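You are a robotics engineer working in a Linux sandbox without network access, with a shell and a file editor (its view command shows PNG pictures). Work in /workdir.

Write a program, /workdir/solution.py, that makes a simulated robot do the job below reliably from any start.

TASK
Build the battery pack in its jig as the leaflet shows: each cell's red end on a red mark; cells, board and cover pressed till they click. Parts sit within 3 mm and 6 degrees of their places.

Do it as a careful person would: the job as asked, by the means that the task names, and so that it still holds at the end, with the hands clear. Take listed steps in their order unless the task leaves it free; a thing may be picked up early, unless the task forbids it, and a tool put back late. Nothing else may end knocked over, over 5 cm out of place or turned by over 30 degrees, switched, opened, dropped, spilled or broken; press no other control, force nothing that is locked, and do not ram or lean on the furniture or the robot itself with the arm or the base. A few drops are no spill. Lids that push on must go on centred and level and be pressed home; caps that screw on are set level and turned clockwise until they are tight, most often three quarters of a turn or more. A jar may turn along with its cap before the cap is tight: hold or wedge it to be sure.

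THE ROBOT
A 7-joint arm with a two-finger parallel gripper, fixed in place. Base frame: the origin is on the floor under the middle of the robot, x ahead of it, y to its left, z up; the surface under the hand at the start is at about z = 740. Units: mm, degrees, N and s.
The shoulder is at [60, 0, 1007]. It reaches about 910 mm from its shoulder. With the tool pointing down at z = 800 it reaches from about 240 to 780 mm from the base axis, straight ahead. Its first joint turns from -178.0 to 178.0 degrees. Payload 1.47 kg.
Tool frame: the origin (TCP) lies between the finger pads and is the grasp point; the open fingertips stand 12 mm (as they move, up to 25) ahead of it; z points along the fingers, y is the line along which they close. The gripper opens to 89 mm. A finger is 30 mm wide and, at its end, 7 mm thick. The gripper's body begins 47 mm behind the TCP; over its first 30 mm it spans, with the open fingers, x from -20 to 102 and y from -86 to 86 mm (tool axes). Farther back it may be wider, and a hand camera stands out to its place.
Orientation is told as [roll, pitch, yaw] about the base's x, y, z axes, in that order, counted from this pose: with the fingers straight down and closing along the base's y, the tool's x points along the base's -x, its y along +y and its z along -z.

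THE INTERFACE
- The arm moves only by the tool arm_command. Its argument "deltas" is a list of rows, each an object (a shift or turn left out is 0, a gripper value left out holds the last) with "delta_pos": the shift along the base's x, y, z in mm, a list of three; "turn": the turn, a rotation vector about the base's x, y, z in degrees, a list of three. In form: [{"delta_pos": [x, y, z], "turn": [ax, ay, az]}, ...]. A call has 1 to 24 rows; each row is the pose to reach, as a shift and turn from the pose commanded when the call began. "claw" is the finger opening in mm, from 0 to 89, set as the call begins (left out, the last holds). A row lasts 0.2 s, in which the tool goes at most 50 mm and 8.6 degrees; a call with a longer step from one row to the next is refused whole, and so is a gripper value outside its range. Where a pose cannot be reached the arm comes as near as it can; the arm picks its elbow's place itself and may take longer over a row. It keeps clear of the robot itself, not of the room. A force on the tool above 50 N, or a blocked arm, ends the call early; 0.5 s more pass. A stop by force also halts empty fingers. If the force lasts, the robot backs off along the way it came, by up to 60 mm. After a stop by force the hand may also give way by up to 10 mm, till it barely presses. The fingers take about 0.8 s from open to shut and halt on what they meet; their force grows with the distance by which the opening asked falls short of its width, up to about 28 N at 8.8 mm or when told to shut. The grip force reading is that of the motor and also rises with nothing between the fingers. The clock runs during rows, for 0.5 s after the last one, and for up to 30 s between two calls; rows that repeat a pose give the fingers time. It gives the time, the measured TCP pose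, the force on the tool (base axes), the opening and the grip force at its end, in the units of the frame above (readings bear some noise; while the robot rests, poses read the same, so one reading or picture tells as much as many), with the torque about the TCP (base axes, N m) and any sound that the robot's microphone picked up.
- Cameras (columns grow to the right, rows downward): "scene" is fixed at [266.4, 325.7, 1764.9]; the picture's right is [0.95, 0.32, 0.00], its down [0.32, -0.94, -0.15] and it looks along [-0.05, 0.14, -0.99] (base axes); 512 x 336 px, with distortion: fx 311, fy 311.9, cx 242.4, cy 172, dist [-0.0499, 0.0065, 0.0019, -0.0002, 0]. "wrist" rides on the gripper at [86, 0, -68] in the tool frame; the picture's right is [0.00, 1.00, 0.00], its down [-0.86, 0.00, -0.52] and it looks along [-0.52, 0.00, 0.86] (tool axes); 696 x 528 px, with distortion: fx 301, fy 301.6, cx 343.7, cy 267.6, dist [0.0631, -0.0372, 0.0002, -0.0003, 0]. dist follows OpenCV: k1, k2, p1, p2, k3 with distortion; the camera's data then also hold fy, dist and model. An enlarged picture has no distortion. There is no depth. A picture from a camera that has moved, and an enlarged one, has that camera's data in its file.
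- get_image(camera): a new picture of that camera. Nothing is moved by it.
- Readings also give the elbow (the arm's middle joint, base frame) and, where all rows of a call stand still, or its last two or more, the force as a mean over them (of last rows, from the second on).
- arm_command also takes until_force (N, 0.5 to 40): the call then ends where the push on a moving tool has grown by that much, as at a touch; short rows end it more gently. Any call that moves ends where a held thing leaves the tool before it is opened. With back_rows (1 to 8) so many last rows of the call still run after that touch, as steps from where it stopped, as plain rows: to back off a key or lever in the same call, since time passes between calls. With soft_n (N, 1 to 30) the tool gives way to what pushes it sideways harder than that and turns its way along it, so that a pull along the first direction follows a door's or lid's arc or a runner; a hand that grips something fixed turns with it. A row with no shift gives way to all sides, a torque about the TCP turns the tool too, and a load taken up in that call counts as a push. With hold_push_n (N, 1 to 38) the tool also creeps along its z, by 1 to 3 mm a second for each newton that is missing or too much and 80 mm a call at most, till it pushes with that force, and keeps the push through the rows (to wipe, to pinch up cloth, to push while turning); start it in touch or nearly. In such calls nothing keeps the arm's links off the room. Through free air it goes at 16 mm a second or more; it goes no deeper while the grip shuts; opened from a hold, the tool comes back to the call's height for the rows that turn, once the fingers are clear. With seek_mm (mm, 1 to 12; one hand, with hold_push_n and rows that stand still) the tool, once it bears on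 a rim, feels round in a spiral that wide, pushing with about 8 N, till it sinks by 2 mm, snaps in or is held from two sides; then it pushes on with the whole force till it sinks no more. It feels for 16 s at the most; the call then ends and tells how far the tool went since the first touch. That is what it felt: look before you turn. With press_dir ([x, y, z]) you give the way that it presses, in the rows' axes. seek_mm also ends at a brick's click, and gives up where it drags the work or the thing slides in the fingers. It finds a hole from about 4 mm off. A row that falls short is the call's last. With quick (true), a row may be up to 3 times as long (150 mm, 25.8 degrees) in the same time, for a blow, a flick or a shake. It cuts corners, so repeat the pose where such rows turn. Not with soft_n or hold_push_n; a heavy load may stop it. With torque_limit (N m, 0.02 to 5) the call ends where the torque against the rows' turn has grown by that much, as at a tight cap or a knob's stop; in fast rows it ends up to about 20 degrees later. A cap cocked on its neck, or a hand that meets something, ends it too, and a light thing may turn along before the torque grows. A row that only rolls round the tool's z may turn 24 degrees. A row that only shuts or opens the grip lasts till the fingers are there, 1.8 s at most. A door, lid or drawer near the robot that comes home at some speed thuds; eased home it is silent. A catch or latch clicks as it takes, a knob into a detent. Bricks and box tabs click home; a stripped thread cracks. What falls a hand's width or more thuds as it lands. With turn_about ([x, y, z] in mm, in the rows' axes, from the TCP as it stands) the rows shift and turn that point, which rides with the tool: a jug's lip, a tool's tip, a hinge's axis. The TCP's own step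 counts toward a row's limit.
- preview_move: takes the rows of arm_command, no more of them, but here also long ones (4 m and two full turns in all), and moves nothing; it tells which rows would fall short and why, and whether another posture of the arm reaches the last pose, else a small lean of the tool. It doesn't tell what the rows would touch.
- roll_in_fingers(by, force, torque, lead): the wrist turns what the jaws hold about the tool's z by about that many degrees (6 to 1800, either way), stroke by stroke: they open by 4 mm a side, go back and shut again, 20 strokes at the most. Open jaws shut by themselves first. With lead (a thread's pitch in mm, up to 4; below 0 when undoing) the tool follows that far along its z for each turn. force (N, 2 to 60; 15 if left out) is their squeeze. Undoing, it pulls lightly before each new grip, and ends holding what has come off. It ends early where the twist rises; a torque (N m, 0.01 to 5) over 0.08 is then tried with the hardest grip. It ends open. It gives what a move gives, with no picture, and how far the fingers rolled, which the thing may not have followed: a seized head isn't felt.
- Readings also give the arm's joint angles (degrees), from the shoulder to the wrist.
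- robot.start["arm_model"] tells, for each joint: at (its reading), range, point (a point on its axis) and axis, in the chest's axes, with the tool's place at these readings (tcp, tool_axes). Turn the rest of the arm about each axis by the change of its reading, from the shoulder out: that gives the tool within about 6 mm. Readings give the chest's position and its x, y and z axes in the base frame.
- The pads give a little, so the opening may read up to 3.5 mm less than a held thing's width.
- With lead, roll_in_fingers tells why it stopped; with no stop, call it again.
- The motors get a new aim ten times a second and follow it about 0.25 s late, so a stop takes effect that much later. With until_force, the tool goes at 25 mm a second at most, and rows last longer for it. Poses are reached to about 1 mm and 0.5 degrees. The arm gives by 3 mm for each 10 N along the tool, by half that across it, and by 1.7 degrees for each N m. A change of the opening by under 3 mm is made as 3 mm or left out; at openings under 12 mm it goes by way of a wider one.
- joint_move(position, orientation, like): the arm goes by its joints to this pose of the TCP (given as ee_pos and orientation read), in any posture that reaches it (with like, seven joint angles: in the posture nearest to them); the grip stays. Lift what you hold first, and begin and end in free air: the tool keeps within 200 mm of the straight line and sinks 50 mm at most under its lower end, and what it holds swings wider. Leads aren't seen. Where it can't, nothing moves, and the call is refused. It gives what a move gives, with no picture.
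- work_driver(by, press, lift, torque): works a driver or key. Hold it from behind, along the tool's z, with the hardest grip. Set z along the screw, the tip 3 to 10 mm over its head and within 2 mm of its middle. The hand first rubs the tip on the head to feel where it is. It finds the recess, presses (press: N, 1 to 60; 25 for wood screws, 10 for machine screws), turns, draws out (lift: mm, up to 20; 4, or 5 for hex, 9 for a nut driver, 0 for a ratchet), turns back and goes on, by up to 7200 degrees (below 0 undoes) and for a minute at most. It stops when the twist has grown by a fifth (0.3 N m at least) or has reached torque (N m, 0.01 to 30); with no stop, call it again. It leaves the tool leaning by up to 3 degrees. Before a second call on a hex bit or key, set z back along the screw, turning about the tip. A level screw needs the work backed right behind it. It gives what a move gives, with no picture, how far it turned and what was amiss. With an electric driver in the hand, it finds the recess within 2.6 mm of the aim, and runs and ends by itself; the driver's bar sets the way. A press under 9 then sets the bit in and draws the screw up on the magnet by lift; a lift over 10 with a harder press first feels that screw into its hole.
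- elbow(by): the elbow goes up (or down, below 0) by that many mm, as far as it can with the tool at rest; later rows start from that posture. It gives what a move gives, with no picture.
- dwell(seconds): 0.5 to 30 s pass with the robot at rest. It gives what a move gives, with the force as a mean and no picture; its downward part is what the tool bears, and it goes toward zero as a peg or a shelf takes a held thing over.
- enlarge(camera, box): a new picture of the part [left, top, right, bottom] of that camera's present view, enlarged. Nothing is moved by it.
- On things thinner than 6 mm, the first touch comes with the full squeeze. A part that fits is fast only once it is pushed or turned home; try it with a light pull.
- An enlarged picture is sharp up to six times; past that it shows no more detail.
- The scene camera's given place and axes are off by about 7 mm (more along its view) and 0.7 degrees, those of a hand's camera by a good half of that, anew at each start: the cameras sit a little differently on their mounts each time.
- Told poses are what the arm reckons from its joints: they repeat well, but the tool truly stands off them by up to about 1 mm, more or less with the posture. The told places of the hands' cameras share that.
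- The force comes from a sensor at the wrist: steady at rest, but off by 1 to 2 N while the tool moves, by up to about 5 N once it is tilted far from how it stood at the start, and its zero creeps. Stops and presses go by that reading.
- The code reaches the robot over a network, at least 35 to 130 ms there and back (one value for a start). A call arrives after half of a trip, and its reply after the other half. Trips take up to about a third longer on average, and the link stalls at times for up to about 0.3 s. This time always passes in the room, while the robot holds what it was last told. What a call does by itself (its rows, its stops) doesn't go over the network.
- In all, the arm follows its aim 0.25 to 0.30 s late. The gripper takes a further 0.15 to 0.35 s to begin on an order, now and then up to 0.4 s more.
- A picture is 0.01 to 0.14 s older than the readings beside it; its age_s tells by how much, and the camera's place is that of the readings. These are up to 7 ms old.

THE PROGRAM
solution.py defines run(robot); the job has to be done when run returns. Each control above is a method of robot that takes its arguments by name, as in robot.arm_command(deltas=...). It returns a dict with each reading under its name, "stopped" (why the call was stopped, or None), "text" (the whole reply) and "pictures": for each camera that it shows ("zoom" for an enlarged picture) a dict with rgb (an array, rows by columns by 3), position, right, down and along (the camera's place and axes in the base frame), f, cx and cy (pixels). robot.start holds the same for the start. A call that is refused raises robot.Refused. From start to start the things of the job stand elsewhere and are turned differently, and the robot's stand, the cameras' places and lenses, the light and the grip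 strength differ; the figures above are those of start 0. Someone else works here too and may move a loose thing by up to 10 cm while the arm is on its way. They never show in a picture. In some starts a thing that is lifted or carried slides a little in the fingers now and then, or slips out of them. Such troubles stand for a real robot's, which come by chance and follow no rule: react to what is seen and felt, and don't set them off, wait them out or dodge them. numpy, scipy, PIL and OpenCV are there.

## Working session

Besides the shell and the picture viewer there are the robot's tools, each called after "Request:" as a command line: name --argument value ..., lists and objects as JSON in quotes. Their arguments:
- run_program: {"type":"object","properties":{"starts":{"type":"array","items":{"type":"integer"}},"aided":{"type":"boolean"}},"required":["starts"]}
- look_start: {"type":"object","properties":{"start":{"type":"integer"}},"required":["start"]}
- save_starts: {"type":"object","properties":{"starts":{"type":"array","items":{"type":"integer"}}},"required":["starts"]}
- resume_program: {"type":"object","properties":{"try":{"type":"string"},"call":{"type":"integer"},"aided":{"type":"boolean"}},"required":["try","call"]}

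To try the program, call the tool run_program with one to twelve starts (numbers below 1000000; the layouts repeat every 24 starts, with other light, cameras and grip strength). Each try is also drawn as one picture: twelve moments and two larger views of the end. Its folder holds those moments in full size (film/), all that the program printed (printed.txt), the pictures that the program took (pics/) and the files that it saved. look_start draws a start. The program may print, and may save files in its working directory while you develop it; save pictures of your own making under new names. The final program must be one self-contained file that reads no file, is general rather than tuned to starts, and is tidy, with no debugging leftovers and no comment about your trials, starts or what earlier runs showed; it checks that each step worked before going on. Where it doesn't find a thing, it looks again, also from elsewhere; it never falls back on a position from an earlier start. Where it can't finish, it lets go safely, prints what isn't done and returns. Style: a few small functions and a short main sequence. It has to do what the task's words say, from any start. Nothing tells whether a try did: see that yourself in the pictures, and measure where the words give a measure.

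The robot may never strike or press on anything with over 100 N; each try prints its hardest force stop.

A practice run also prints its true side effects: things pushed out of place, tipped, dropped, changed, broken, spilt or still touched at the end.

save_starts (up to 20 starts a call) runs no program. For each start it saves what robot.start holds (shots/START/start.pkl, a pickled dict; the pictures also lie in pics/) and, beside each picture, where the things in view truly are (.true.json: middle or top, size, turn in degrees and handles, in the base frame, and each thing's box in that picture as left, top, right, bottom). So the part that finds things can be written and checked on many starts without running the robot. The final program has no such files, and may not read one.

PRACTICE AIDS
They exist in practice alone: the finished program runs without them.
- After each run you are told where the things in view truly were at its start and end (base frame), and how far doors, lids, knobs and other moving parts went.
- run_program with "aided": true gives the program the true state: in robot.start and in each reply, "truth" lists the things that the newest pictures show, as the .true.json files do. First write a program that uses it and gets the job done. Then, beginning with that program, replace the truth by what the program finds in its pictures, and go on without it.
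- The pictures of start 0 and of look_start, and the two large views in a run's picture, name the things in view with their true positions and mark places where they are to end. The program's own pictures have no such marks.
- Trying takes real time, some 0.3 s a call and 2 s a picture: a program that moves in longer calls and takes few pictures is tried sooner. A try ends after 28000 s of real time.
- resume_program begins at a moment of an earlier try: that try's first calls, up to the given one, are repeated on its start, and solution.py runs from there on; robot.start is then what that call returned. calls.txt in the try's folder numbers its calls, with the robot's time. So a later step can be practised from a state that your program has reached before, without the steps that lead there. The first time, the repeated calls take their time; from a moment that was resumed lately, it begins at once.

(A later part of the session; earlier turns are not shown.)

```bash
cd /workdir && cat src/c_view.py src/d_grasps.py
```

```text
# ---------------------------------------------------------------- seeing

class View:
    """A picture with its camera; mount is the correction to the camera's told pose."""

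    def __init__(self, picture, mount=np.eye(4), mat=MAT, cover=()):
        self.rgb = cv2.GaussianBlur(np.float32(picture["rgb"]), (0, 0), 0.9)
        self.focal, self.centre = picture["f"], np.array([picture["cx"], picture["cy"]])
        self.distortion = picture.get("dist", [0, 0])[:2]
        self.told = shift(*picture["position"])
        self.told[:3, :3] = np.transpose([picture["right"], picture["down"], picture["along"]])
        self.camera, self.mat, self.maps = self.told @ mount, mat, {}
        self.hidden = np.zeros(self.rgb.shape[:2], np.uint8)
        for corners in cover:
            cv2.fillConvexPoly(self.hidden, cv2.convexHull(np.int32(self.project(corners))), 1)

    def project(self, points):
        local = (np.asarray(points, float) - self.camera[:3, 3]) @ self.camera[:3, :3]
        flat = local[..., :2] / np.maximum(local[..., 2:], 1)
        radius = np.minimum((flat ** 2).sum(-1, keepdims=True), 2)
        return flat * (1 + self.distortion[0] * radius + self.distortion[1] * radius ** 2) * self.focal + self.centre

    def colour(self, name):
        """How well each pixel has this colour, from 0 to 1; NaN where the hand is in the way."""
        if name not in self.maps:
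            red, green, blue = np.moveaxis(np.log(self.rgb + 4) - self.mat + MAT, -1, 0)
            light = (red + green + blue) / 3 - MAT.mean()
            values = red - green, blue - green, light, light - cv2.blur(light, (31, 31))
            inside = np.min([np.minimum(v - low, high - v) for v, (low, high) in zip(values, COLOURS[name])], axis=0)
            self.maps[name] = np.float32(np.where(self.hidden, np.nan, np.clip(inside / 0.12 + 0.5, 0, 1)))
        return self.maps[name]

    def mat_pixels(self):
        red, green, blue = np.moveaxis(np.log(cv2.blur(self.rgb, (3, 3)) + 8), -1, 0)
        greenness = green - (red + blue) / 2
        return (greenness > np.percentile(greenness, 25) + 0.11) & (green - red > 0.03) & (green > 3.6)


def sample(image, pixels):
    """The image's values at these pixels; NaN outside it."""
    pixels = np.float32(np.clip(pixels, -9, 9999))
    return cv2.remap(np.float32(image), pixels[..., 0], pixels[..., 1], cv2.INTER_LINEAR, borderValue=(np.nan,) * 3)


def ground(frame, size, step, height=0.0):
    """A grid of points round the frame's origin."""
    x, y = np.meshgrid(*(np.arange(-(half // step), half // step + 1) * step for half in size))
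    return carry(frame, np.dstack([x, y, np.full(x.shape, float(height))]))


def find_mat(view):
    """The bench's frame (origin at the mat's front right corner, y to the back) and the mat's width."""
    points = ground(shift(z=BENCH_Z), (1000, 1000), 3)
    mask = cv2.morphologyEx(np.uint8(sample(view.mat_pixels(), view.project(points)) > 0.5), cv2.MORPH_OPEN,
                            np.ones((3, 3)))
    count, labels, stats, _ = cv2.connectedComponentsWithStats(cv2.dilate(mask, np.ones((19, 19))))
    if count < 2 or stats[1:, 4].max() < 5000:
        raise Trouble("the mat is not in sight")
    mat = points[(labels == 1 + stats[1:, 4].argmax()) & (mask > 0)]
    middle, _, angle = cv2.minAreaRect(np.float32(mat[:, :2]))
    outward = np.degrees(np.arctan2(middle[1], middle[0]))
    yaw = min(angle + 90 * np.arange(4), key=lambda a: abs(wrap(a + 80 - outward)))
    (left, front), (right, _) = np.percentile(carry(pose(yaw=-yaw), mat)[:, :2], [0.3, 99.7], axis=0)
    return pose(yaw=yaw) @ shift(right, front, BENCH_Z), right - left


def stencil(bodies, yaw, step, radius):
    """Weights that add up what lies in the bodies' footprints and take off what lies just around them."""
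    inside = np.zeros((2 * radius + 1,) * 2, np.uint8)
    for corners in bodies:
        outline = cv2.convexHull(np.int32((carry(pose(yaw=yaw), corners)[:, :2] / step + radius) * 16))
        cv2.fillConvexPoly(inside, outline, 1, shift=4)
    ring = cv2.dilate(inside, np.ones((5, 5))) - inside
    inside -= cv2.erode(inside, np.ones((9, 9)), borderValue=0)
    return np.float32(inside / inside.sum() - ring / ring.sum())


def search(views, model, frame, size, yaws=None, step=2.0):
    """Level poses of the model within size of the frame's origin with their scores (up to 1), best first."""
    radius = int(np.linalg.norm(model.corners[:, :2], axis=1).max() / step) + 4
    padded = [half + radius * step for half in size]
    layers = []
    for colour in model.cues:
        bodies = [corners for name, corners in model.look if name == colour and np.ptp(corners, axis=0).max() > 8.5]
        points = ground(frame, padded, step, (bodies[0][:, 2].mean() + bodies[0][:, 2].max()) / 2)
        seen = np.ma.masked_invalid([sample(view.colour(colour), view.project(points)) for view in views])
        layers.append((bodies, np.float32(seen.mean(axis=0).filled(0.4))))
    low, high = yaws or (-180, 180)
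    angles = np.linspace(low, high, int((high - low) * radius / 100) + 2)
    best = best_yaw = -9
    for yaw in angles:
        score = np.prod([cv2.matchTemplate(image, stencil(bodies, yaw, step, radius), cv2.TM_CCORR).clip(0)
                         for bodies, image in layers], axis=0) ** (1 / len(layers))
        best, best_yaw = np.maximum(best, score), np.where(score > best, yaw, best_yaw)
    rows, columns = np.nonzero((best == cv2.dilate(np.float32(best), np.ones((9, 9)))) & (best > 0.15))
    centre = (np.array(best.shape) - 1) / 2
    found = [(best[i, j], frame @ pose(((j - centre[1]) * step, (i - centre[0]) * step, 0), best_yaw[i, j]))
             for i, j in zip(rows, columns)]
    return sorted(found, key=lambda item: -item[0])[:30]


def blocked(points, eye, faces):
    """Which points the convex body with these faces hides from the eye."""
    gap, rate = points @ faces[:, :3].T + faces[:, 3] + 0.05, (eye - points) @ faces[:, :3].T
    with np.errstate(divide="ignore", invalid="ignore"):
        at = -gap / rate
    return np.where(rate < 0, at, 0).max(axis=1).clip(0) < np.where(rate >= 0, at, 1).min(axis=1)


def outline(view, model, where):
    """Points of the model on the outlines of its bodies, their outward normals in the picture, and their colours."""
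    points, normals, colours = [], [], []
    for colour, corners in model.look:
        if colour:
            pixels = view.project(carry(where, corners))
            order = cv2.convexHull(np.float32(pixels), returnPoints=False)[:, 0]
            for i, j in zip(order, np.roll(order, -1)):
                length = np.linalg.norm(corners[j] - corners[i])
                count = int(np.clip(length / 1.5, 1, 20 + length / 8))
                along = pixels[j] - pixels[i]
                points += [corners[i] + (corners[j] - corners[i]) * (k + 0.5) / count for k in range(count)]
                normals += [np.array([along[1], -along[0]]) / max(np.linalg.norm(along), 1e-9)] * count
                colours += [colour] * count
    points, eye = np.array(points), carry(inverse(where), view.camera[:3, 3])
    seen = np.ones(len(points), bool)
    for (_, corners), faces in zip(model.look, model.faces):
        if faces is not None and corners is not WALLS[1]:
            seen &= ~blocked(points, eye, faces)
    return points[seen], np.array(normals)[seen], np.array(colours)[seen]


def edges(view, model, where, reach):
    """For each outline point in sight: the point, its normal, the edge found within reach (NaN if none), mm a pixel."""
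    points, normals, colours = outline(view, model, where)
    if not len(points):
        return points, normals, normals, np.zeros(0)
    placed = carry(where, points)
    scale = (placed - view.camera[:3, 3]) @ view.camera[:3, 2] / view.focal
    pixels, half = view.project(placed), int(max(reach / np.median(np.abs(scale)), 2)) + 3
    track = pixels[:, None] + np.arange(-half, half + 1)[:, None] * normals[:, None]
    own = np.zeros(track.shape[:2])
    for colour in set(colours):
        own[colours == colour] = sample(view.colour(colour), track[colours == colour])
    rgb = sample(view.rgb, track)
    slope = np.nan_to_num(np.linalg.norm(rgb[:, 2:] - rgb[:, :-2], axis=2))
    change = np.nan_to_num(np.maximum(own[:, :-6], own[:, 1:-5]) - np.minimum(own[:, 6:], own[:, 5:-1]))
    change[colours == "any"] = 0.31
    peak = (slope[:, 2:-2] >= slope[:, 1:-3]) & (slope[:, 2:-2] >= slope[:, 3:-1])
    score = slope[:, 2:-2] * change * (change > 0.3) * peak * (1 - 0.5 * np.linspace(-1, 1, change.shape[1]) ** 2)
    best, each = score.argmax(axis=1), np.arange(len(points))
    before, at, after = (slope[each, best + k] for k in (1, 2, 3))
    offset = best + 3 - half + 0.5 * (after - before) / np.maximum(2 * at - before - after, 1e-6)
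    found = np.where(score[each, best, None] > 2, pixels + offset[:, None] * normals, np.nan)
    seen = ~np.isnan(own[:, half - 3] + own[:, half + 3])
    return points[seen], normals[seen], found[seen], scale[seen]


def nudge(values):
    """A small change of pose: a shift and a rotation vector."""
    return pose(values[:3], lean=values[3:6])


def fit(views, model, guess, freedom, reaches=(4, 2, 1, 0.7)):
    """The pose that lays the model's outlines on the edges seen, and the share of its outlines that were found.

    freedom tells how far the thing may be from the guess along and about its own axes.
    """
    values, freedom, misses = np.zeros(6), np.array(freedom, float), np.zeros(0)
    for reach in reaches:
        matches = [(view, *edges(view, model, guess @ nudge(values), reach)) for view in views]

        def offsets(trial):
            where = guess @ nudge(trial)
            return np.concatenate([((view.project(carry(where, points)) - found) * normals).sum(1)
                                   / np.maximum(1, 0.2 / scale) for view, points, normals, found, scale in matches])

        if np.isfinite(offsets(values)).sum() < 12:
            return guess, 0.0
        for _ in range(6):
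            misses = offsets(values)
            good = np.isfinite(misses)
            slopes = np.transpose([(offsets(values + 0.01 * unit) - misses)[good] / 0.01 for unit in np.eye(6)])
            weights = 0.15 / (1 + (misses[good] / (1.2 * reach)) ** 2) ** 2
            values = values - np.linalg.solve(slopes.T * weights @ slopes + np.diag(freedom ** -2),
                                              slopes.T * weights @ misses[good] + values / freedom ** 2)
    return guess @ nudge(values), np.sum(np.abs(misses) < 2) / max(len(misses), 40)


def calibrate(sightings, guess):
    """The correction to the camera's mount that makes the views agree on the shell, its pose, and the misfit."""
    spots = np.array([corners.mean(axis=0) for _, corners in MARKS])
    in_camera = [carry(inverse(view.camera) @ where, spots) for view, where in sightings]

    def misses(values):
        placed = carry(guess @ pose(values[6:9], values[9]), spots)
        errors = []
        for (view, _), seen in zip(sightings, in_camera):
            local = carry(inverse(view.told @ nudge(values)), placed)
            errors.append((local[:, :2] / local[:, 2:] * seen[:, 2:] - seen[:, :2]).ravel())
        return np.concatenate(errors + [values[:6] * [0.03, 0.03, 0.03, 0.2, 0.2, 0.2], [values[8] * 0.5]])

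    result = least_squares(misses, np.zeros(10), loss="soft_l1", f_scale=0.3)
    return nudge(result.x), guess @ pose(result.x[6:9], result.x[9]), np.sqrt(np.mean(result.fun[:-7] ** 2))




# ---------------------------------------------------------------- ways to grip

class Grasp:
    """The tool's pose in a thing's frame, and the thing's pose in the shut hand.

    low is the height of the fingertips' lowest edge in the thing's frame. A grasp that is not direct
    only serves to move the thing to where a better one can be had.
    """

    def __init__(self, spot, width, opening, yaw, low, offset, pitch, roll, cost, direct):
        level = pose(spot, yaw)
        tips = shift(offset - pitch / 4, 0, low + 15 * abs(np.sin(np.radians(pitch))))
        tool = tips @ pose(lean=(0, pitch, 0)) @ shift(z=fingertip(width)) @ DOWNWARD
        self.tool, self.hold = level @ pose(lean=(roll, 0, 0)) @ tool, inverse(level @ tool)
        self.width, self.opening, self.low, self.direct = width, opening, low, direct
        self.cost = cost + 0.15 * (abs(offset) + abs(pitch) + abs(roll)) + 6 * (not direct)

    def clearance(self, points):
        """How near the fingers come to these points of the tool's frame as they go in and shut."""
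        x, y, behind = np.abs(points[:, 0]), np.abs(points[:, 1]), fingertip(self.width) - points[:, 2]
        outside = self.opening / 2 + np.interp(behind, [0, 12, 22, 45, 75], [7, 7.5, 10, 22, 42])
        return np.max([x - 15, y - outside, self.width / 2 - y, -1.5 * behind], axis=0).min(initial=99)


def grasps(spot, width, openings, yaws, lows, offsets=(0,), pitches=(0,), rolls=(0,), direct=True, extra=0):
    """All combinations; the first opening and the first height cost least."""
    return [Grasp(spot, width, opening, yaw, low, offset, pitch, roll,
                  extra + 1.5 * (opening != openings[0]) + 0.5 * abs(low - lows[0]), direct)
            for opening, yaw, low, offset, pitch, roll in product(openings, yaws, lows, offsets, pitches, rolls)]


ACROSS, LENGTHWISE, QUARTERS = (0, 180), (90, -90), (0, 90, -90, 180)
PLUG = (14, 0, 0)
PITCHES = (0, 8, -8, 16, -16, 23, -23, 30, -30)
GRASPS = {
    SHELL: grasps(0, 57, (72, 65), ACROSS, (3.5, 6, 7.5), (0, 20, -20, 45, -45)),
    PLATE: (grasps(0, 51, (62,), ACROSS, (7.5, 6), pitches=(0, -8, 8, -16, -21, -26))
            + grasps(0, 51, (62,), ACROSS, (9,), (0,), (0, -8, 8, -16, -21), (4, -4), extra=8)),
    CELL: (grasps(0, 18, (28, 23.5), ACROSS, (-4, -6), range(-8, 9, 4), PITCHES, (0, 9, -9))
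           + grasps(0, 18, (28, 23.5), ACROSS, (-4, -6), (-20, -16, -12, 12, 16, 20), PITCHES, (0, 9, -9), direct=False)
           + grasps(0, 65, (78, 72), LENGTHWISE, (-4, -6, -1), (0, 6, -6), PITCHES, direct=False)),
    BOARD: (grasps(PLUG, 12.5, (28, 20), ACROSS, (3, 5.5), (0, 6, -6), PITCHES)
            + grasps(PLUG, 12.5, (20,), ACROSS, (5, 7), (0,), PITCHES, (9, -9, 17, -17), direct=False)
            + grasps(PLUG, 30, (42, 37), LENGTHWISE, (4, 6.5), (0, 5, -5), PITCHES, direct=False)
            + grasps(PLUG, 30, (37,), LENGTHWISE, (6,), (0,), PITCHES, (7, -7), direct=False, extra=10)),
    TUMBLED: (grasps((14, 5.7, 0), 12.4, (28, 20), ACROSS, (0,), (0, 6, -6), (0,), QUARTERS)
              + grasps((14, 5.7, 0), 12.4, (28, 20), ACROSS, (-3, -1), (0, 6, -6), PITCHES, QUARTERS, direct=False)),
    COVER: grasps(0, 57, (72, 65), ACROSS, (4, 7, 10), (0, 20, -20, 45, -45)),
    FALLEN: (grasps(0, 51, (62, 57), ACROSS, (-1.5,), (6,))
             + grasps(0, 17, (27, 23), LENGTHWISE, (-1.5,), range(-20, 21, 5), (0, 20, 45), direct=False)
             + grasps(0, 51, (62, 57), ACROSS, (-1.5,), (0, 3, -3, 6, -6), (0, 20, 45), direct=False, extra=2)),
}
LAID_LOW = grasps(0, 51, (62,), (0,), (-8.8,), (18,), (66,))[0]


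def hull(opening):
    """Points on the outside of the gripper's body, its camera and the wrist, in the tool's frame."""
    angles = np.radians(np.arange(0, 360, 30))
    return np.vstack([box(None, (-20, 20), span(0, opening / 2 + 42), (-47, -100))[1],
                      box(None, (102,), span(0, 48), (-47, -100))[1],
                      box(None, (-38, 38), span(0, 55), (-85, -150))[1],
                      [(48 * np.cos(a), 48 * np.sin(a), z) for a in angles for z in (-150, -290)]])


def stretch(tool):
    """How far from the shoulder the wrist has to be."""
    elbow_side = carry(tool, (0, 0, -247)) - SHOULDER
    along = elbow_side @ tool[:3, 2]
    return np.hypot(np.sqrt(elbow_side @ elbow_side - along ** 2) - 76, along)


def tucked(tool):
    """The pose, drawn toward the shoulder by as much as it lies beyond easy reach."""
    inward = (SHOULDER - tool[:3, 3]) * (1, 1, 0)
    return shift(*inward * max(stretch(tool) - 635, 0) / np.linalg.norm(inward)) @ tool


def backed(tool, distance):
    return tool @ shift(z=-distance)
```

```bash
cd /workdir && cat src/e_bench.py
```

```text
# ---------------------------------------------------------------- the bench

CARRY_Z = 835.0
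BARRED = 1000.0
CAMERA = shift(86.5, 0, -68) @ pose(yaw=90, lean=(0, -31, 0))
COUNTS = {JIG: 1, SHELL_TRAY: 1, CELL_TRAY: 1, PLATE_TRAY: 1, SHELL: 1, CELL: 6, BOARD: 1, COVER: 1}
TRAYS = (SHELL_TRAY, CELL_TRAY, PLATE_TRAY)


def level(where, height):
    return pose((where[0, 3], where[1, 3], height), split(where)[1])


def covers(model, where, other, margin=(0, 0)):
    """Whether the other pose's origin lies within the thing's footprint."""
    return np.all(np.abs((inverse(where) @ other)[:2, 3]) < model.size[:2] + margin)


class Bench:
    """The arm at its bench, and what it knows of the things there."""

    def __init__(self, arm):
        self.arm, self.mount, self.mat = arm, np.eye(4), MAT
        self.frame = self.width = self.page = None
        self.things = []        # (model, pose) of all that is not in the jig
        self.built = []         # (model, pose in the shell's frame) of what is
        self.play = np.eye(4)   # the shell's pose in the jig
        self.mistaken = []      # (model, pose) that a closer look did not bear out
        self.load = None        # what is in the hand
        self.lost_at = None     # where the hand was when it last lost its load
        self.offsets = []       # of the camera's told place from where the tool's told pose puts it
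        self.surveys = 0

    def poses(self, model):
        return [where for kind, where in self.things if kind is model]

    def forget(self, model, where):
        self.things = [(kind, at) for kind, at in self.things if kind is not model or at is not where]

    def update(self, model, old, new):
        self.forget(model, old)
        self.things.append((model, new))
        return new

    @property
    def jig(self):
        if not self.poses(JIG):
            raise Trouble("the jig is not in sight")
        return self.poses(JIG)[0]

    @property
    def pack(self):
        return self.jig @ self.play

    def is_built(self, model, where):
        """Whether both ends of a thing seen there belong to parts that are already in the pack."""
        ends = [where @ shift(0.6 * side * model.size[0]) for side in SIDES]
        return all(any(kind is model and covers(model, self.pack @ seat, end, (5, 0)) for kind, seat in self.built)
                   for end in ends)

    def settled(self, model, where):
        """The pose of a thing if it lies flat on the mat or on a tray's floor."""
        on_tray = any(kind in TRAYS and covers(kind, at, where) for kind, at in self.things)
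        return level(where, BENCH_Z + 4 * on_tray - model.corners[:, 2].min())

    def doubts(self, model, where):
        return sum(kind is model and apart(at, where)[0] < 12 for kind, at in self.mistaken)

    def obstacles(self, target, radius=80):
        """Points on the tops of all but the target, near it."""
        others = [(kind, where) for kind, where in self.things if where is not target]
        others += [(kind, self.pack @ seat) for kind, seat in self.built]
        points = np.vstack([carry(where, kind.tops) for kind, where in others]
                           + [ground(level(target, BENCH_Z), (70, 70), 3).reshape(-1, 3)])
        return points[np.linalg.norm(points[:, :2] - target[:2, 3], axis=1) < radius]

    def room(self, tool, opening):
        """How far the hand's body is from the wall, the leaflet, and what stands left of the mat."""
        points = carry(tool, hull(opening))
        x, _, z = carry(inverse(self.frame), points).T
        gaps = [-x, z - 15, np.maximum(x + self.width + 15, z - 125)]
        if self.page is not None:
            x, y, z = carry(inverse(self.page), points).T
            gaps.append(np.max([0.89 * (z / 2 - y), np.abs(x) - 230, z - 290], axis=0))
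        return np.min(gaps)

    def strain(self, tool, opening):
        """0 for a pose that is easy to take, growing as it gets tight; over BARRED where it cannot be taken."""
        room, reach, last_joint = self.room(tool, opening), stretch(tool), abs(self.arm.twist_to(tool)[1])
        return (max(22 - room, 0) ** 2 / 25 + max(reach - 615, 0) ** 2 / 40 + max(last_joint - 160, 0) / 4
                + BARRED * (room < 3 or reach > 645))

    def easiest(self, tools, opening):
        """The tool's poses in the order of their strain, or else of how far the hand has to turn."""
        return sorted(tools, key=lambda tool: self.strain(tool, opening) + apart(tool, self.arm.aim)[1] / 180)

    def rise(self):
        if self.arm.aim[2, 3] < CARRY_Z - 5:
            self.arm.move(tucked(raised(self.arm.aim, CARRY_Z)), 15)

    def straighten(self):
        """Takes the empty hand high over the mat's middle and brings the arm back into its plain posture."""
        arm, high = self.arm, self.frame @ pose((-self.width / 2, 170, 340), -90) @ DOWNWARD
        self.rise()
        with suppress(Trouble):
            arm.move(shift(*(high - arm.aim)[:3, 3]) @ arm.aim)
        arm.unwind(high)

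    def travel(self, goal, **options):
        """Rises, then goes to the goal; by way of the mat's middle if the straight way is too tight."""
        arm, goal = self.arm, tucked(goal)
        self.rise()
        if not self.load and (arm.is_twisted() or not arm.reaches(goal)):
            self.straighten()
        opening = max(arm.opening, options.get("claw", 0))
        way = [self.room(tool, opening) for tool in [arm.aim] + arm.path(goal, 20)]
        if min(way) < min(20, way[0] - 1, way[-1] - 1) or not arm.reaches(goal):
            for via in (arm.aim.copy(), goal.copy()):
                via[:3, 3] = carry(self.frame, (-self.width / 2, 190, max(via[2, 3], CARRY_Z) - BENCH_Z))
                arm.move(via)
        elif options.get("claw", 0) > arm.opening and self.room(arm.aim, opening) < 20:
            arm.move(goal)
        arm.move(goal, settle=2, **options)

    def view(self, points):
        """A picture from the hand's camera, enlarged to hold these points."""
        camera = self.arm.tool @ CAMERA
        local = carry(inverse(camera), points)
        pixels, size = local[:, :2] / np.maximum(local[:, 2:], 1) * 301, np.array([348, 264])
        half = np.clip((np.ptp(pixels, axis=0) / 2 / size).max(), 1 / 6, 1) * size
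        middle = np.clip((pixels.max(axis=0) + pixels.min(axis=0)) / 2 + size, half, 2 * size - half)
        reply = self.arm.robot.enlarge(camera="wrist", box=[int(edge) for edge in np.r_[middle - half, middle + half]])
        picture = dict(reply["pictures"]["zoom"])
        self.offsets.append(picture["position"] - camera[:3, 3])
        picture["position"] = picture["position"] - np.mean(self.offsets, axis=0)
        cover = [carry(self.arm.tool, corners) for _, corners in fingers(self.arm.opening)]
        return View(picture, self.mount, self.mat, cover)

    def view_of(self, model, where, margin):
        low, high = model.corners.min(axis=0), model.corners.max(axis=0)
        return self.view(carry(where, box(None, *zip(low - [margin, margin, 0], high + [margin, margin, 0]))[1]))

    def take_bearings(self):
        """Finds the mat from the fixed camera, then more exactly from the hand's."""
        arm = self.arm
        self.frame, self.width = find_mat(View(arm.robot.get_image(camera="scene")["pictures"]["scene"]))
        self.straighten()
        arm.move(self.frame @ pose((-self.width / 2, 200, 380), -90, (10, 0, 0)) @ DOWNWARD, settle=2, claw=89)
        self.frame, self.width = find_mat(View(arm.robot.get_image(camera="wrist")["pictures"]["wrist"]))

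    def overviews(self):
        """Two pictures that cover the mat, from another place each time."""
        middle, views = self.frame @ shift(-self.width / 2), []
        side = (0, -70, 70)[self.surveys % 3]
        for y, z, lean, centre in ((200, 380, 10, 200), (300, 350, 22, 370)):
            self.travel(middle @ pose((side, y, z), -90, (lean, 0, 0)) @ DOWNWARD, claw=89)
            views.append(self.view(carry(middle, box(None, span(0, 365), span(centre, 230), (0,))[1])))
        if not self.surveys:
            self.mat = np.median(np.log(views[0].rgb + 4)[views[0].mat_pixels()], axis=0)
        for view in views:
            view.mat = self.mat
        self.surveys += 1
        return views

    def survey(self):
        """Finds all that is not yet in the jig, the jig itself, the trays and the leaflet."""
        views, half = self.overviews(), self.width / 2
        for _, where in search(views, LEAFLET, self.frame @ shift(-half, 480), (half, 150), (-30, 30), 4)[:1]:
            self.page = fit(views, PAGE, where, PAGE.freedom, (50, 25, 8, 4))[0]
        self.things = []
        for model, count in COUNTS.items():
            count -= sum(kind is model for kind, _ in self.built)
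            if count:
                self.things += [(model, where) for where in self.pick_out(views, model, count)]

    def expect_plates(self):
        """Takes the plates that are not yet in the pack to stand in their sockets; they are used in turn."""
        sockets = SOCKETS[sum(kind is PLATE for kind, _ in self.built):]
        self.things = [(kind, where) for kind, where in self.things if kind is not PLATE]
        self.things += [(PLATE, where @ shift(x, y, 4)) for where in self.poses(PLATE_TRAY) for x, y in sockets]

    def pick_out(self, views, model, count):
        """The likeliest poses of so many things of one kind."""
        frame, found = self.frame @ shift(-self.width / 2, 250, model.height), []
        yaws, step = ((-90, 90), 3) if model in (JIG, *TRAYS) else (None, 2)
        for score, where in search(views, model, frame, (self.width / 2 + 20, 280), yaws, step):
            if len(found) < count + 3 and not self.is_built(model, where):
                where, share = fit(views, model, where, model.freedom, (5, 3, 2))
                found.append((score + share - 0.4 * self.doubts(model, where), where))
        chosen = []
        for _, where in sorted(found, key=lambda item: -item[0]):
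            if all(apart(where, other)[0] > 14 for other in chosen):
                chosen.append(where)
        return chosen[:count]

    def fit_lost(self, views, model, guesses):
        """The best fit of a thing that has landed any way up near one of the guesses and is not yet accounted for."""
        known = self.poses(PLATE)[1:] + [self.pack @ seat for kind, seat in self.built if kind is PLATE]
        fits = [fit(views, model, guess @ turn, model.freedom, (5, 3, 2, 1))
                for guess, turn in product(guesses, model.turns)]
        fits = [(where, share - 0.1 * self.doubts(model, where)) for where, share in fits
                if not any(covers(PLATE, at, where, (4, -18)) for at in known)]
        return max(fits, key=lambda item: item[1], default=(None, 0))

    def look_down(self, spot, half):
        """A picture of the bench round a spot, in a list that is empty if the hand cannot go over it."""
        look = tucked(level(spot, BENCH_Z + 140) @ DOWNWARD)
        if self.strain(look, 89) > 30 or stretch(look) < 230:
            return []
        self.travel(look, claw=89)
        return [self.view(carry(spot, box(None, span(0, half), span(0, half), (0,))[1]))]

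    def find_lost(self, model):
        """Looks over the mat piece by piece, from where the thing was lost outward, and confirms it from both sides."""
        lost_at = self.jig if self.lost_at is None else self.lost_at
        stagger, axis, length = self.surveys % 3 * 20, model.size.argmax(), model.size.max()
        tiles = [(self.frame @ pose((x - stagger, y - stagger, 10), yaw), yaw)
                 for x in np.arange(-70, -self.width, -130) for y in (80, 210, 340, 450) for yaw in ACROSS]
        for tile, _ in sorted(tiles, key=lambda item: apart(item[0], lost_at)[0] + item[1] / 2):
            views = self.look_down(tile, 65 + length)
            guesses = search(views, model, tile, (47 + length,) * 2, (-90, 90), 1.5)[:5] if views else []
            where, share = self.fit_lost(views, model, [guess for _, guess in guesses])
            if share > 0.6:
                spot = pose(where[:3, 3], np.degrees(np.arctan2(where[1, axis], where[0, axis])))
                views += [view for yaw in LENGTHWISE for view in self.look_down(spot @ pose(yaw=yaw), 20 + length)]
                where, share = self.fit_lost(views, model, [spot @ pose(UP * lift, -90 * axis) for lift in (0, -6, 6)])
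                if share > 0.6:
                    return where
        return None

    def locate(self, views, model, guess, lifts=(0,)):
        """The exact pose of a thing near the guess, and the share of its outlines that were found."""
        starts = [start for lift in lifts for _, start in
                  search(views, model, level(guess, BENCH_Z + model.height + lift), (22, 22), (-15, 15), 1.5)[:1]]
        fits = [fit(views, model, start, model.freedom, (5, 3, 2, 1, 0.7)) for start in [guess] + starts]
        where, share = max(fits, key=lambda item: item[1] * (not self.is_built(model, item[0])))
        flat = self.settled(model, where)
        distance, angle = apart(flat, where)
        if model is not PLATE and distance < 2.6 and angle < (10 if model is FALLEN else 3.5):
            where = fit(views, model, flat, (3, 3, 0.1, 0.01, 0.1, 3), (2, 1, 0.7))[0]
        return where, share

    def calibrate(self):
        """Finds how the hand's camera sits on its mount, from four views of the shell's marks."""
        if not self.poses(SHELL):
            raise Trouble("the shell is not in sight")
        shell, sightings = level(self.poses(SHELL)[0], BENCH_Z + SHELL.height), []
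        for yaw, height, lean in ((-90, 930, 15), (180, 850, 0), (-90, 840, 0), (0, 850, 0)):
            self.travel(level(shell, height) @ pose((21, 0, 0), yaw, (lean, 0, 0)) @ DOWNWARD)
            view = self.view_of(PRINT, shell, 14)
            for _, guess in search([view], PRINT, shell, (16, 16), (-3, 3), 1)[:1]:
                where, share = fit([view], PRINT, guess, PRINT.freedom)
                sightings += [(view, where)] * bool(share > 0.6)
        mount, _, misfit = calibrate(sightings, shell) if len(sightings) == 4 else (None, None, np.inf)
        if misfit > 0.4:
            self.mistaken.append((SHELL, self.poses(SHELL)[0]))
            raise Trouble("the views of the shell do not agree")
        self.mount = mount

    def inspect(self):
        """Measures the jig and the shell in it anew."""
        old = self.jig
        self.travel(level(old, 865) @ pose(yaw=-90) @ DOWNWARD, claw=89)
        view = self.view_of(JIG, old, 16)
        jig, share = self.locate([view], JIG.among(self.built), old)
        if share < 0.5:
            raise Trouble("the jig is not where it was")
        self.update(JIG, old, jig)
        if self.built:
            pack, share = fit([view], PRINT.among(self.built[1:]), self.pack, (1, 1, 0.05, 0.02, 0.02, 0.2), (1.5, 1, 0.7))
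            if share > 0.4:
                self.play = inverse(jig) @ pack
```

```bash
cd /workdir && cat src/f_job.py; cat mk.sh mkd.sh; ls dev
```

```text
# ---------------------------------------------------------------- the job

STEPS = ([(SHELL, shift())] + [(PLATE, shift(x, 0, 2.5)) for x in SLOTS] + [(CELL, shift(x, y, 11.3)) for x, y in BAYS]
         + [(BOARD, shift(z=20.5)), (COVER, shift(z=11))])
PRESS_SPOTS = {CELL: (0, 0, 9.1), BOARD: (14, 0, 13), COVER: (-20, 0, 15)}
ASIDE = ((0, 0), (0, 0), (0.6, 0.4), (-0.6, -0.4), (0.6, -0.4), (-0.6, 0.4), (1.3, 0), (-1.3, 0), (0, 1), (0, -1))
PERCHES = {JIG: [pose((x, 43, 0), 90) for x in (0, 28, -28, 55, -55)],
           COVER: [pose((x, 25.5, 15), 90) for x in (0, 45, -45, 85, -85)] + [shift(109.5, 0, 15)]}
LIFTS = {SHELL: (0, 10), PLATE: (), FALLEN: (0, 7, 14, 20, 26), CELL: (0, 8, 18), BOARD: (0, 4, 8, 13, 30),
         TUMBLED: (), COVER: (0, 22)}


@dataclass
class Load:
    """A thing in the hand: where it came from, how it was gripped, and its pose in the tool's frame."""
    model: Model
    origin: np.ndarray
    grasp: Grasp
    hold: np.ndarray


def places(bench, model, seat):
    """The poses in which a part is rightly seated."""
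    return [bench.pack @ seat @ pose(yaw=yaw) for yaw in (ACROSS if model is PLATE else (0,))]


def plan(bench, model, where, seat, failed, limit=BARRED, near=None):
    """The cost of the best grasp for a thing, and that grasp; None if none costs less than the limit."""
    points, best = bench.obstacles(where), (limit, None)
    if model is FALLEN:
        points = points[carry(inverse(where), points)[:, 2] > 2.5]
    for grasp in sorted(GRASPS[model], key=lambda grasp: grasp.cost):
        if grasp.cost >= best[0]:
            break
        tool = where @ grasp.tool
        cost = grasp.cost + 40 * bench.doubts(model, where)
        cost += 0 if near is None else min(apart(tool, near)[1] / 15, 1.5)
        cost += sum(5 * np.exp(-sum(apart(tool, other)) / 8) for other in failed)
        cost += 1.5 * max(3 - grasp.clearance(carry(inverse(tool), points)), 0) ** 2
        if cost < best[0]:
            cost += max(bench.strain(at, grasp.opening) for at in (tool, backed(tool, 24), tucked(backed(tool, 100))))
        if cost < best[0] and grasp.direct:
            cost += min(6, *(bench.strain(place @ inverse(grasp.hold), grasp.width + 9)
                             for place in places(bench, model, seat)))
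        if cost < best[0]:
            best = cost, grasp
    return best


def choose(bench, model, poses, seat, failed):
    """The pose of the thing that is easiest to take, and the grasp for it."""
    limit, choice = BARRED, None
    for where in poses:
        cost, grasp = plan(bench, model, where, seat, failed, limit)
        if grasp:
            limit, choice = cost, (where, grasp)
    if choice is None:
        raise Trouble(f"no {model.name} is in sight and in reach")
    return choice


def examine(bench, model, where, grasp):
    """Measures a thing from two places over its grasp; the hand ends at the lower one."""
    tool, views = where @ grasp.tool, []
    aside = min((tucked(backed(tool, 100) @ shift(y=55 * side)) for side in SIDES),
                key=lambda look: bench.strain(look, grasp.opening) - bench.room(look, grasp.opening) / 1000)
    bench.travel(aside, claw=grasp.opening)
    views.append(bench.view_of(model, where, 22))
    bench.arm.move(tucked(backed(tool, 45)), settle=2)
    views.append(bench.view_of(model, where, 22))
    found, share = bench.locate(views, model, where, LIFTS[model])
    if share < (0.38 if model is FALLEN else 0.45) or bench.is_built(model, found):
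        bench.mistaken.append((model, where))
        raise Trouble(f"the {model.name} is not where it was seen")
    return bench.update(model, where, found)


def shut(bench, model, where, grasp):
    """Shuts the fingers on a thing, which becomes the hand's load."""
    arm = bench.arm
    arm.grip(grasp.width - 11)
    if not -2.5 < arm.opening - grasp.width < 1.5:
        arm.grip(grasp.opening)
        raise Trouble(f"the fingers did not shut on the {model.name}")
    bench.forget(model, where)
    x, _, z = carry(inverse(arm.tool), (where @ grasp.tool)[:3, 3])
    bench.load = Load(model, where, grasp, shift(x, 0, z) @ grasp.hold)


def take(bench, model, poses, seat, failed):
    """Chooses one of the things at these poses, measures it and grips it."""
    arm = bench.arm
    where, grasp = choose(bench, model, poses, seat, failed)
    looked = where @ grasp.tool
    try:
        where = examine(bench, model, where, grasp)
        grasp = plan(bench, model, where, seat, failed, near=looked)[1] or grasp
    finally:
        failed.append(where @ grasp.tool)
    tool = where @ grasp.tool
    if max(apart(tool, looked)) > 15:
        bench.travel(backed(tool, 100), claw=grasp.opening)
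    arm.move(backed(tool, 24), 15, settle=1, claw=grasp.opening)
    if arm.touch(tool, 5) and apart(arm.tool, tool)[0] > 2:
        raise Trouble(f"the fingers met something at the {model.name}")
    shut(bench, model, where, grasp)


def check_hold(bench):
    """Corrects the load's pose in the hand where a picture shows that it has slid."""
    load, tool = bench.load, bench.arm.tool
    expected = tool @ load.hold
    view = bench.view_of(load.model, expected, 10)
    seen, share = fit([view], load.model, expected, (4, 1, 2, 0.5, 6, 0.5), (6, 4, 2, 1, 0.7))
    distance, angle = apart(seen, expected)
    if share > 0.4 and (distance > {CELL: 0, BOARD: 2.5}.get(load.model, 1.6) or angle > 3):
        load.hold = inverse(tool) @ seen


def lower(bench, goal, depth):
    """Lowers the hand from over the goal till it touches something or is so far below the goal."""
    bench.arm.move(shift(z=22) @ goal, 15)
    bench.arm.touch(shift(z=-depth) @ goal, 3, 1.5)


def let_go(bench):
    bench.arm.grip(bench.load.grasp.width + 9)
    bench.load = None
    bench.arm.move(shift(z=28) @ bench.arm.aim, 14)


def put_down(bench, where):
    model, goal = bench.load.model, where @ inverse(bench.load.hold)
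    bench.travel(raised(goal, CARRY_Z))
    lower(bench, goal, 2)
    let_go(bench)
    bench.things.append((model, where))
    return where


def free_spot(bench):
    """The pose on the shell's tray that leaves the load farthest from all else and is easy to reach."""
    model = bench.load.model

    def crowding(where):
        points = carry(inverse(where), bench.obstacles(where))
        gaps = np.abs(points[points[:, 2] > 5, :2]) - model.size[:2]
        return bench.strain(where @ inverse(bench.load.hold), 72) - gaps.max(axis=1).min(initial=25)

    spots = [level(at, BENCH_Z + 4) @ pose((x, y, 0), yaw) for at in bench.poses(SHELL_TRAY)
             for x in ((0,) if model in (SHELL, COVER) else (0, 45, -45)) for y in (44, -44) for yaw in ACROSS]
    if not spots:
        raise Trouble(f"there is no place to lay the {model.name} down")
    return min(spots, key=crowding) @ shift(z=-model.corners[:, 2].min())


def empty_hand(bench):
    """Lays down what is still in the hand."""
    load = bench.load
    if load and abs(bench.arm.opening - load.grasp.width) < 3:
        put_down(bench, load.origin if load.model is PLATE else free_spot(bench))
    elif load:
        bench.load, bench.lost_at = None, bench.arm.tool


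def fetch(bench, model, poses, seat, failed):
    """Takes one of the things; if it can only be had awkwardly, it is laid down and taken anew."""
    take(bench, model, poses, seat, failed)
    if not bench.load.grasp.direct:
        take(bench, model, [put_down(bench, free_spot(bench))], seat, [])


def low_reach(bench, support, where):
    """How hard it is for the hand laid low to take a plate that lies there on the support."""
    tool = where @ LAID_LOW.tool
    x, y, z = carry(inverse(tool), bench.obstacles(support, 400)).T
    underside = np.interp(z, [-150, -85, -46, -44], [-48, -38, -20, -15])
    gap = np.max([z - 25, underside - x, np.abs(y) - 52 + z / 2], axis=0).min()
    return (bench.strain(tool, LAID_LOW.opening) + 1.5 * max(3 - gap, 0) ** 2 + max(240 - stretch(tool), 0) / 5
            + abs(bench.arm.twist_to(tool)[1]) / 12)


def perch(bench):
    """The pose over an edge of the jig or the cover in which a plate is best reached by the hand laid low."""
    options = [(model, at, pose(yaw=end) @ spot) for model, spots in PERCHES.items()
               for at, end, spot in product(bench.poses(model), ACROSS, spots)]
    bench.straighten()
    for model, at, spot in sorted(options, key=lambda option: low_reach(bench, option[1], option[1] @ option[2])):
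        if low_reach(bench, at, at @ spot) < 100 and bench.arm.reaches(at @ spot @ LAID_LOW.tool):
            return (at if model is JIG else examine(bench, model, at, GRASPS[model][0])) @ spot
    raise Trouble("there is no place to stand a plate up")


def stand_up(bench, fallen, failed):
    """Lays a fallen plate over an edge, takes it there with the hand laid low, and stands it on the shell's tray."""
    arm, flat = bench.arm, perch(bench)
    low = flat @ LAID_LOW.tool
    fetch(bench, FALLEN, [fallen], shift(), failed)
    where = min((flat @ pose(yaw=yaw) for yaw in ACROSS), key=lambda at: apart(at @ inverse(bench.load.hold), low)[1])
    bench.travel(raised(where @ inverse(bench.load.hold), CARRY_Z))
    check_hold(bench)
    bench.forget(FALLEN, put_down(bench, where))
    bench.rise()
    arm.move(raised(low, CARRY_Z), claw=LAID_LOW.opening)
    lower(bench, low, 0)
    shut(bench, FALLEN, flat, LAID_LOW)
    load = bench.load = Load(PLATE, None, LAID_LOW, bench.load.hold @ TOPPLED)
    load.origin = free_spot(bench)
    bench.rise()
    arm.move(raised(flat @ inverse(load.hold), CARRY_Z))
    return put_down(bench, load.origin)


def next_plate(bench, failed):
    """Where the next plate stands: in its socket or, if it has left that, where it was found or stood up."""
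    bench.expect_plates()
    in_socket = bench.poses(PLATE)[:1]
    found = bench.find_lost(FALLEN) if any(bench.doubts(PLATE, where) for where in in_socket) else None
    if found is None:
        return in_socket
    if abs(found[2, 0]) < 0.9:
        return [stand_up(bench, found, failed)]
    return [found @ pose(yaw=180 * (found[2, 0] < 0)) @ TOPPLED]


def tipping_pose(bench, tipped):
    """The hand's pose, given in the board's frame, at the freest place on the mat where it can be taken."""
    points = bench.obstacles(bench.frame, 900)
    points, options = points[points[:, 2] > BENCH_Z + 5], []
    for x, y, yaw in product(range(-550, -100, 25), range(100, 420, 25), range(0, 360, 45)):
        where = bench.frame @ pose((x, y, 14), yaw)
        tool = where @ tipped
        if stretch(tool) > 330 and not any(covers(JIG, bench.jig, tool @ shift(at, 0, -50), 55) for at in (0, 90)):
            gaps = np.abs(carry(inverse(where), points)[:, :2]) - TUMBLED.size[:2]
            options.append((bench.strain(tool, 20) - min(gaps.max(axis=1).min(), 25), tool))
    for _, tool in sorted(options, key=lambda option: option[0])[:20]:
        if bench.arm.reaches(tool):
            return tool
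    raise Trouble("there is no place to turn the board over")


def tip_over(bench, tumbled, failed):
    """Takes the board from its back or side, leans it on an edge, and lets it tip toward lying face up."""
    take(bench, TUMBLED, [tumbled], shift(), failed)
    arm, load = bench.arm, bench.load
    facing = (inverse(arm.tool @ load.hold) @ load.origin)[1, 1]
    bench.rise()
    goal = tipping_pose(bench, pose(lean=(np.copysign(47, facing) * load.grasp.direct, 0, 0)) @ inverse(load.hold))
    bench.travel(raised(goal, CARRY_Z))
    lower(bench, goal, 14)
    arm.move(shift(z=1.5) @ arm.aim)
    arm.grip(17)
    bench.load, bench.lost_at = None, goal
    arm.touch(raised(backed(arm.aim, 26), arm.aim[2, 3] + 1), 6)


def next_board(bench, failed):
    """Where the board lies face up; if it is not seen so, it is searched for and tipped over."""
    for _ in range(4 * all(bench.doubts(BOARD, where) for where in bench.poses(BOARD))):
        found = bench.find_lost(TUMBLED)
        if found is None:
            break
        if found[2, 1] > 0.7:
            return [found @ ON_EDGE]
        tip_over(bench, found, failed)
    return bench.poses(BOARD)


def insert(bench, seat):
    """Lowers the load into its seat and lets go; tries a little aside where it bears on a rim."""
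    load = bench.load
    goals = [place @ inverse(load.hold) for place in places(bench, load.model, seat)]
    place = bench.easiest(goals, load.grasp.width + 9)[0] @ load.hold
    rest = max(11 - seat[2, 3] - load.grasp.low, 0) if bench.built else 0
    for x, y in ASIDE:
        bench.travel(raised(place @ inverse(load.hold), CARRY_Z))
        check_hold(bench)
        lower(bench, place @ shift(x, y) @ inverse(load.hold), -rest - 0.5 if rest > 0.5 else 1.5)
        if (bench.arm.tool @ load.hold - place)[2, 3] < rest + (2.6 if load.model is BOARD else 3):
            return let_go(bench)
    raise Trouble(f"the {load.model.name} does not go into its seat")


def press(bench, model, place, snaps):
    """Presses a seated part with the shut fingers, harder and harder, till it clicks."""
    arm = bench.arm
    goal = min((place @ pose(PRESS_SPOTS[model], yaw) @ shift(z=fingertip(0)) @ DOWNWARD for yaw in ACROSS),
               key=lambda tool: apart(tool, arm.aim)[1])
    arm.move(shift(z=12) @ goal, 15, settle=3, claw=0)
    arm.touch(shift(z=-6) @ goal, 3, 1.5)
    if abs((arm.tool - goal)[2, 3]) > 4:
        raise Trouble(f"the {model.name} does not lie in its seat")
    for force in (8, 12, 16, 20, 26, 32, 38):
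        if arm.snaps == snaps:
            arm.command([{"delta_pos": [0, 0, 0]}] * 6, hold_push_n=force)
    arm.aim = arm.tool
    arm.follow([shift(z=height) @ arm.aim for height in (8, 20, 32)])
    arm.aim = arm.tool
    if arm.snaps == snaps:
        raise Trouble(f"the {model.name} did not click")


def sits(bench, model, seat):
    """Looks closely, from either end if need be, whether the part lies in its seat."""
    place = bench.pack @ seat
    shown = (RIDGE if model is PLATE else model).among([(kind, inverse(seat) @ at) for kind, at in bench.built[1:]])
    looks = [level(place, place[2, 3] + 85) @ pose(yaw=yaw) @ DOWNWARD for yaw in ACROSS]
    for look in bench.easiest(looks, 89):
        bench.travel(look, claw=89)
        seen, share = fit([bench.view_of(model, place, 12)], shown, place, (2, 2, 0.5, 0.5, 2, 2), (3, 2, 1, 0.7))
        distance, angle = apart(seen, place)
        if share > 0.37 and distance < (2 if model is PLATE else 2.8) and angle < 5:
            return True
    return False


def candidates(bench, model, failed):
    """The poses of the parts of this kind that can be taken next."""
    finder = {PLATE: next_plate, BOARD: next_board}.get(model)
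    return finder(bench, failed) if finder else bench.poses(model)


def build(bench, model, seat, tries=9):
    """Does one step of the leaflet; after any trouble it looks at the whole bench anew and goes on from there."""
    failed, snaps = [], bench.arm.snaps
    for attempt in range(tries):
        try:
            if attempt:
                empty_hand(bench)
                bench.straighten()
                bench.survey()
            bench.inspect()
            if not (failed and sits(bench, model, seat)):
                fetch(bench, model, candidates(bench, model, failed), seat, failed)
                insert(bench, seat)
            if model in PRESS_SPOTS and bench.arm.snaps == snaps:
                press(bench, model, bench.pack @ seat, snaps)
            if not sits(bench, model, seat):
                raise Trouble(f"the {model.name} is not seen in its seat")
            bench.built.append((model, seat))
            return
        except (Trouble, bench.arm.robot.Refused) as trouble:
            print("Trouble:", trouble)
    raise Trouble(f"the {model.name} could not be put in")


def prepare(bench, tries=4):
    """Finds the mat and the things on it, and calibrates the hand's camera."""
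    for _ in range(tries):
        try:
            bench.take_bearings()
            bench.survey()
            bench.calibrate()
            bench.survey()
            return
        except (Trouble, bench.arm.robot.Refused) as trouble:
            print("Trouble:", trouble)
    raise Trouble("the work place could not be made out")


def withdraw(bench):
    """Lays down what is still held and lifts the hand clear."""
    try:
        empty_hand(bench)
        bench.rise()
    except (Trouble, bench.arm.robot.Refused) as trouble:
        print("Trouble:", trouble)


def run(robot):
    bench = Bench(Arm(robot))
    try:
        prepare(bench)
        for model, seat in STEPS:
            build(bench, model, seat)
        print("The battery pack is built.")
    except Trouble:
        withdraw(bench)
        print("Not done:", ", ".join(model.name for model, _ in STEPS[len(bench.built):]))
#!/bin/sh
cd /workdir && cat src/*.py dev/wrap.py > solution.py && python -c "import solution"
#!/bin/sh
# usage: mkd.sh when steps seed
cd /workdir && cat src/*.py dev/wrap.py dev/drop2.py > solution.py && echo "WHEN, SEED = $1, $3; STEPS = [STEPS[k] for k in $2]" >> solution.py && python -c "import solution"
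base.py
base2.py
bench.py
cal.pkl
cal1.py
collect.py
data.py
dd.py
drop.py
drop2.py
ed.py
flip.py
g2.pkl
grid.py
h0.npy
holds.py
lg.sh
lp.sh
ov.py
probe.py
rec.py
showlog.py
sum.py
t17.py
t18.py
t18b.py
t18c.py
t30.py
t31.py
t40.py
t41.py
t42.py
t_bar.py
t_cal.py
t_cell.py
t_cls.py
t_fall.py
t_fall2.py
t_fall3.py
t_feas.py
t_g.py
t_g2.py
t_lay.py
t_lay2.py
t_near.py
t_perch.py
t_perch2.py
t_perch3.py
t_plan.py
t_res.py
t_show.py
t_spine.py
t_sur.py
t_y.py
t_y2.py
t_y3.py
truths.py
wrap.py
```

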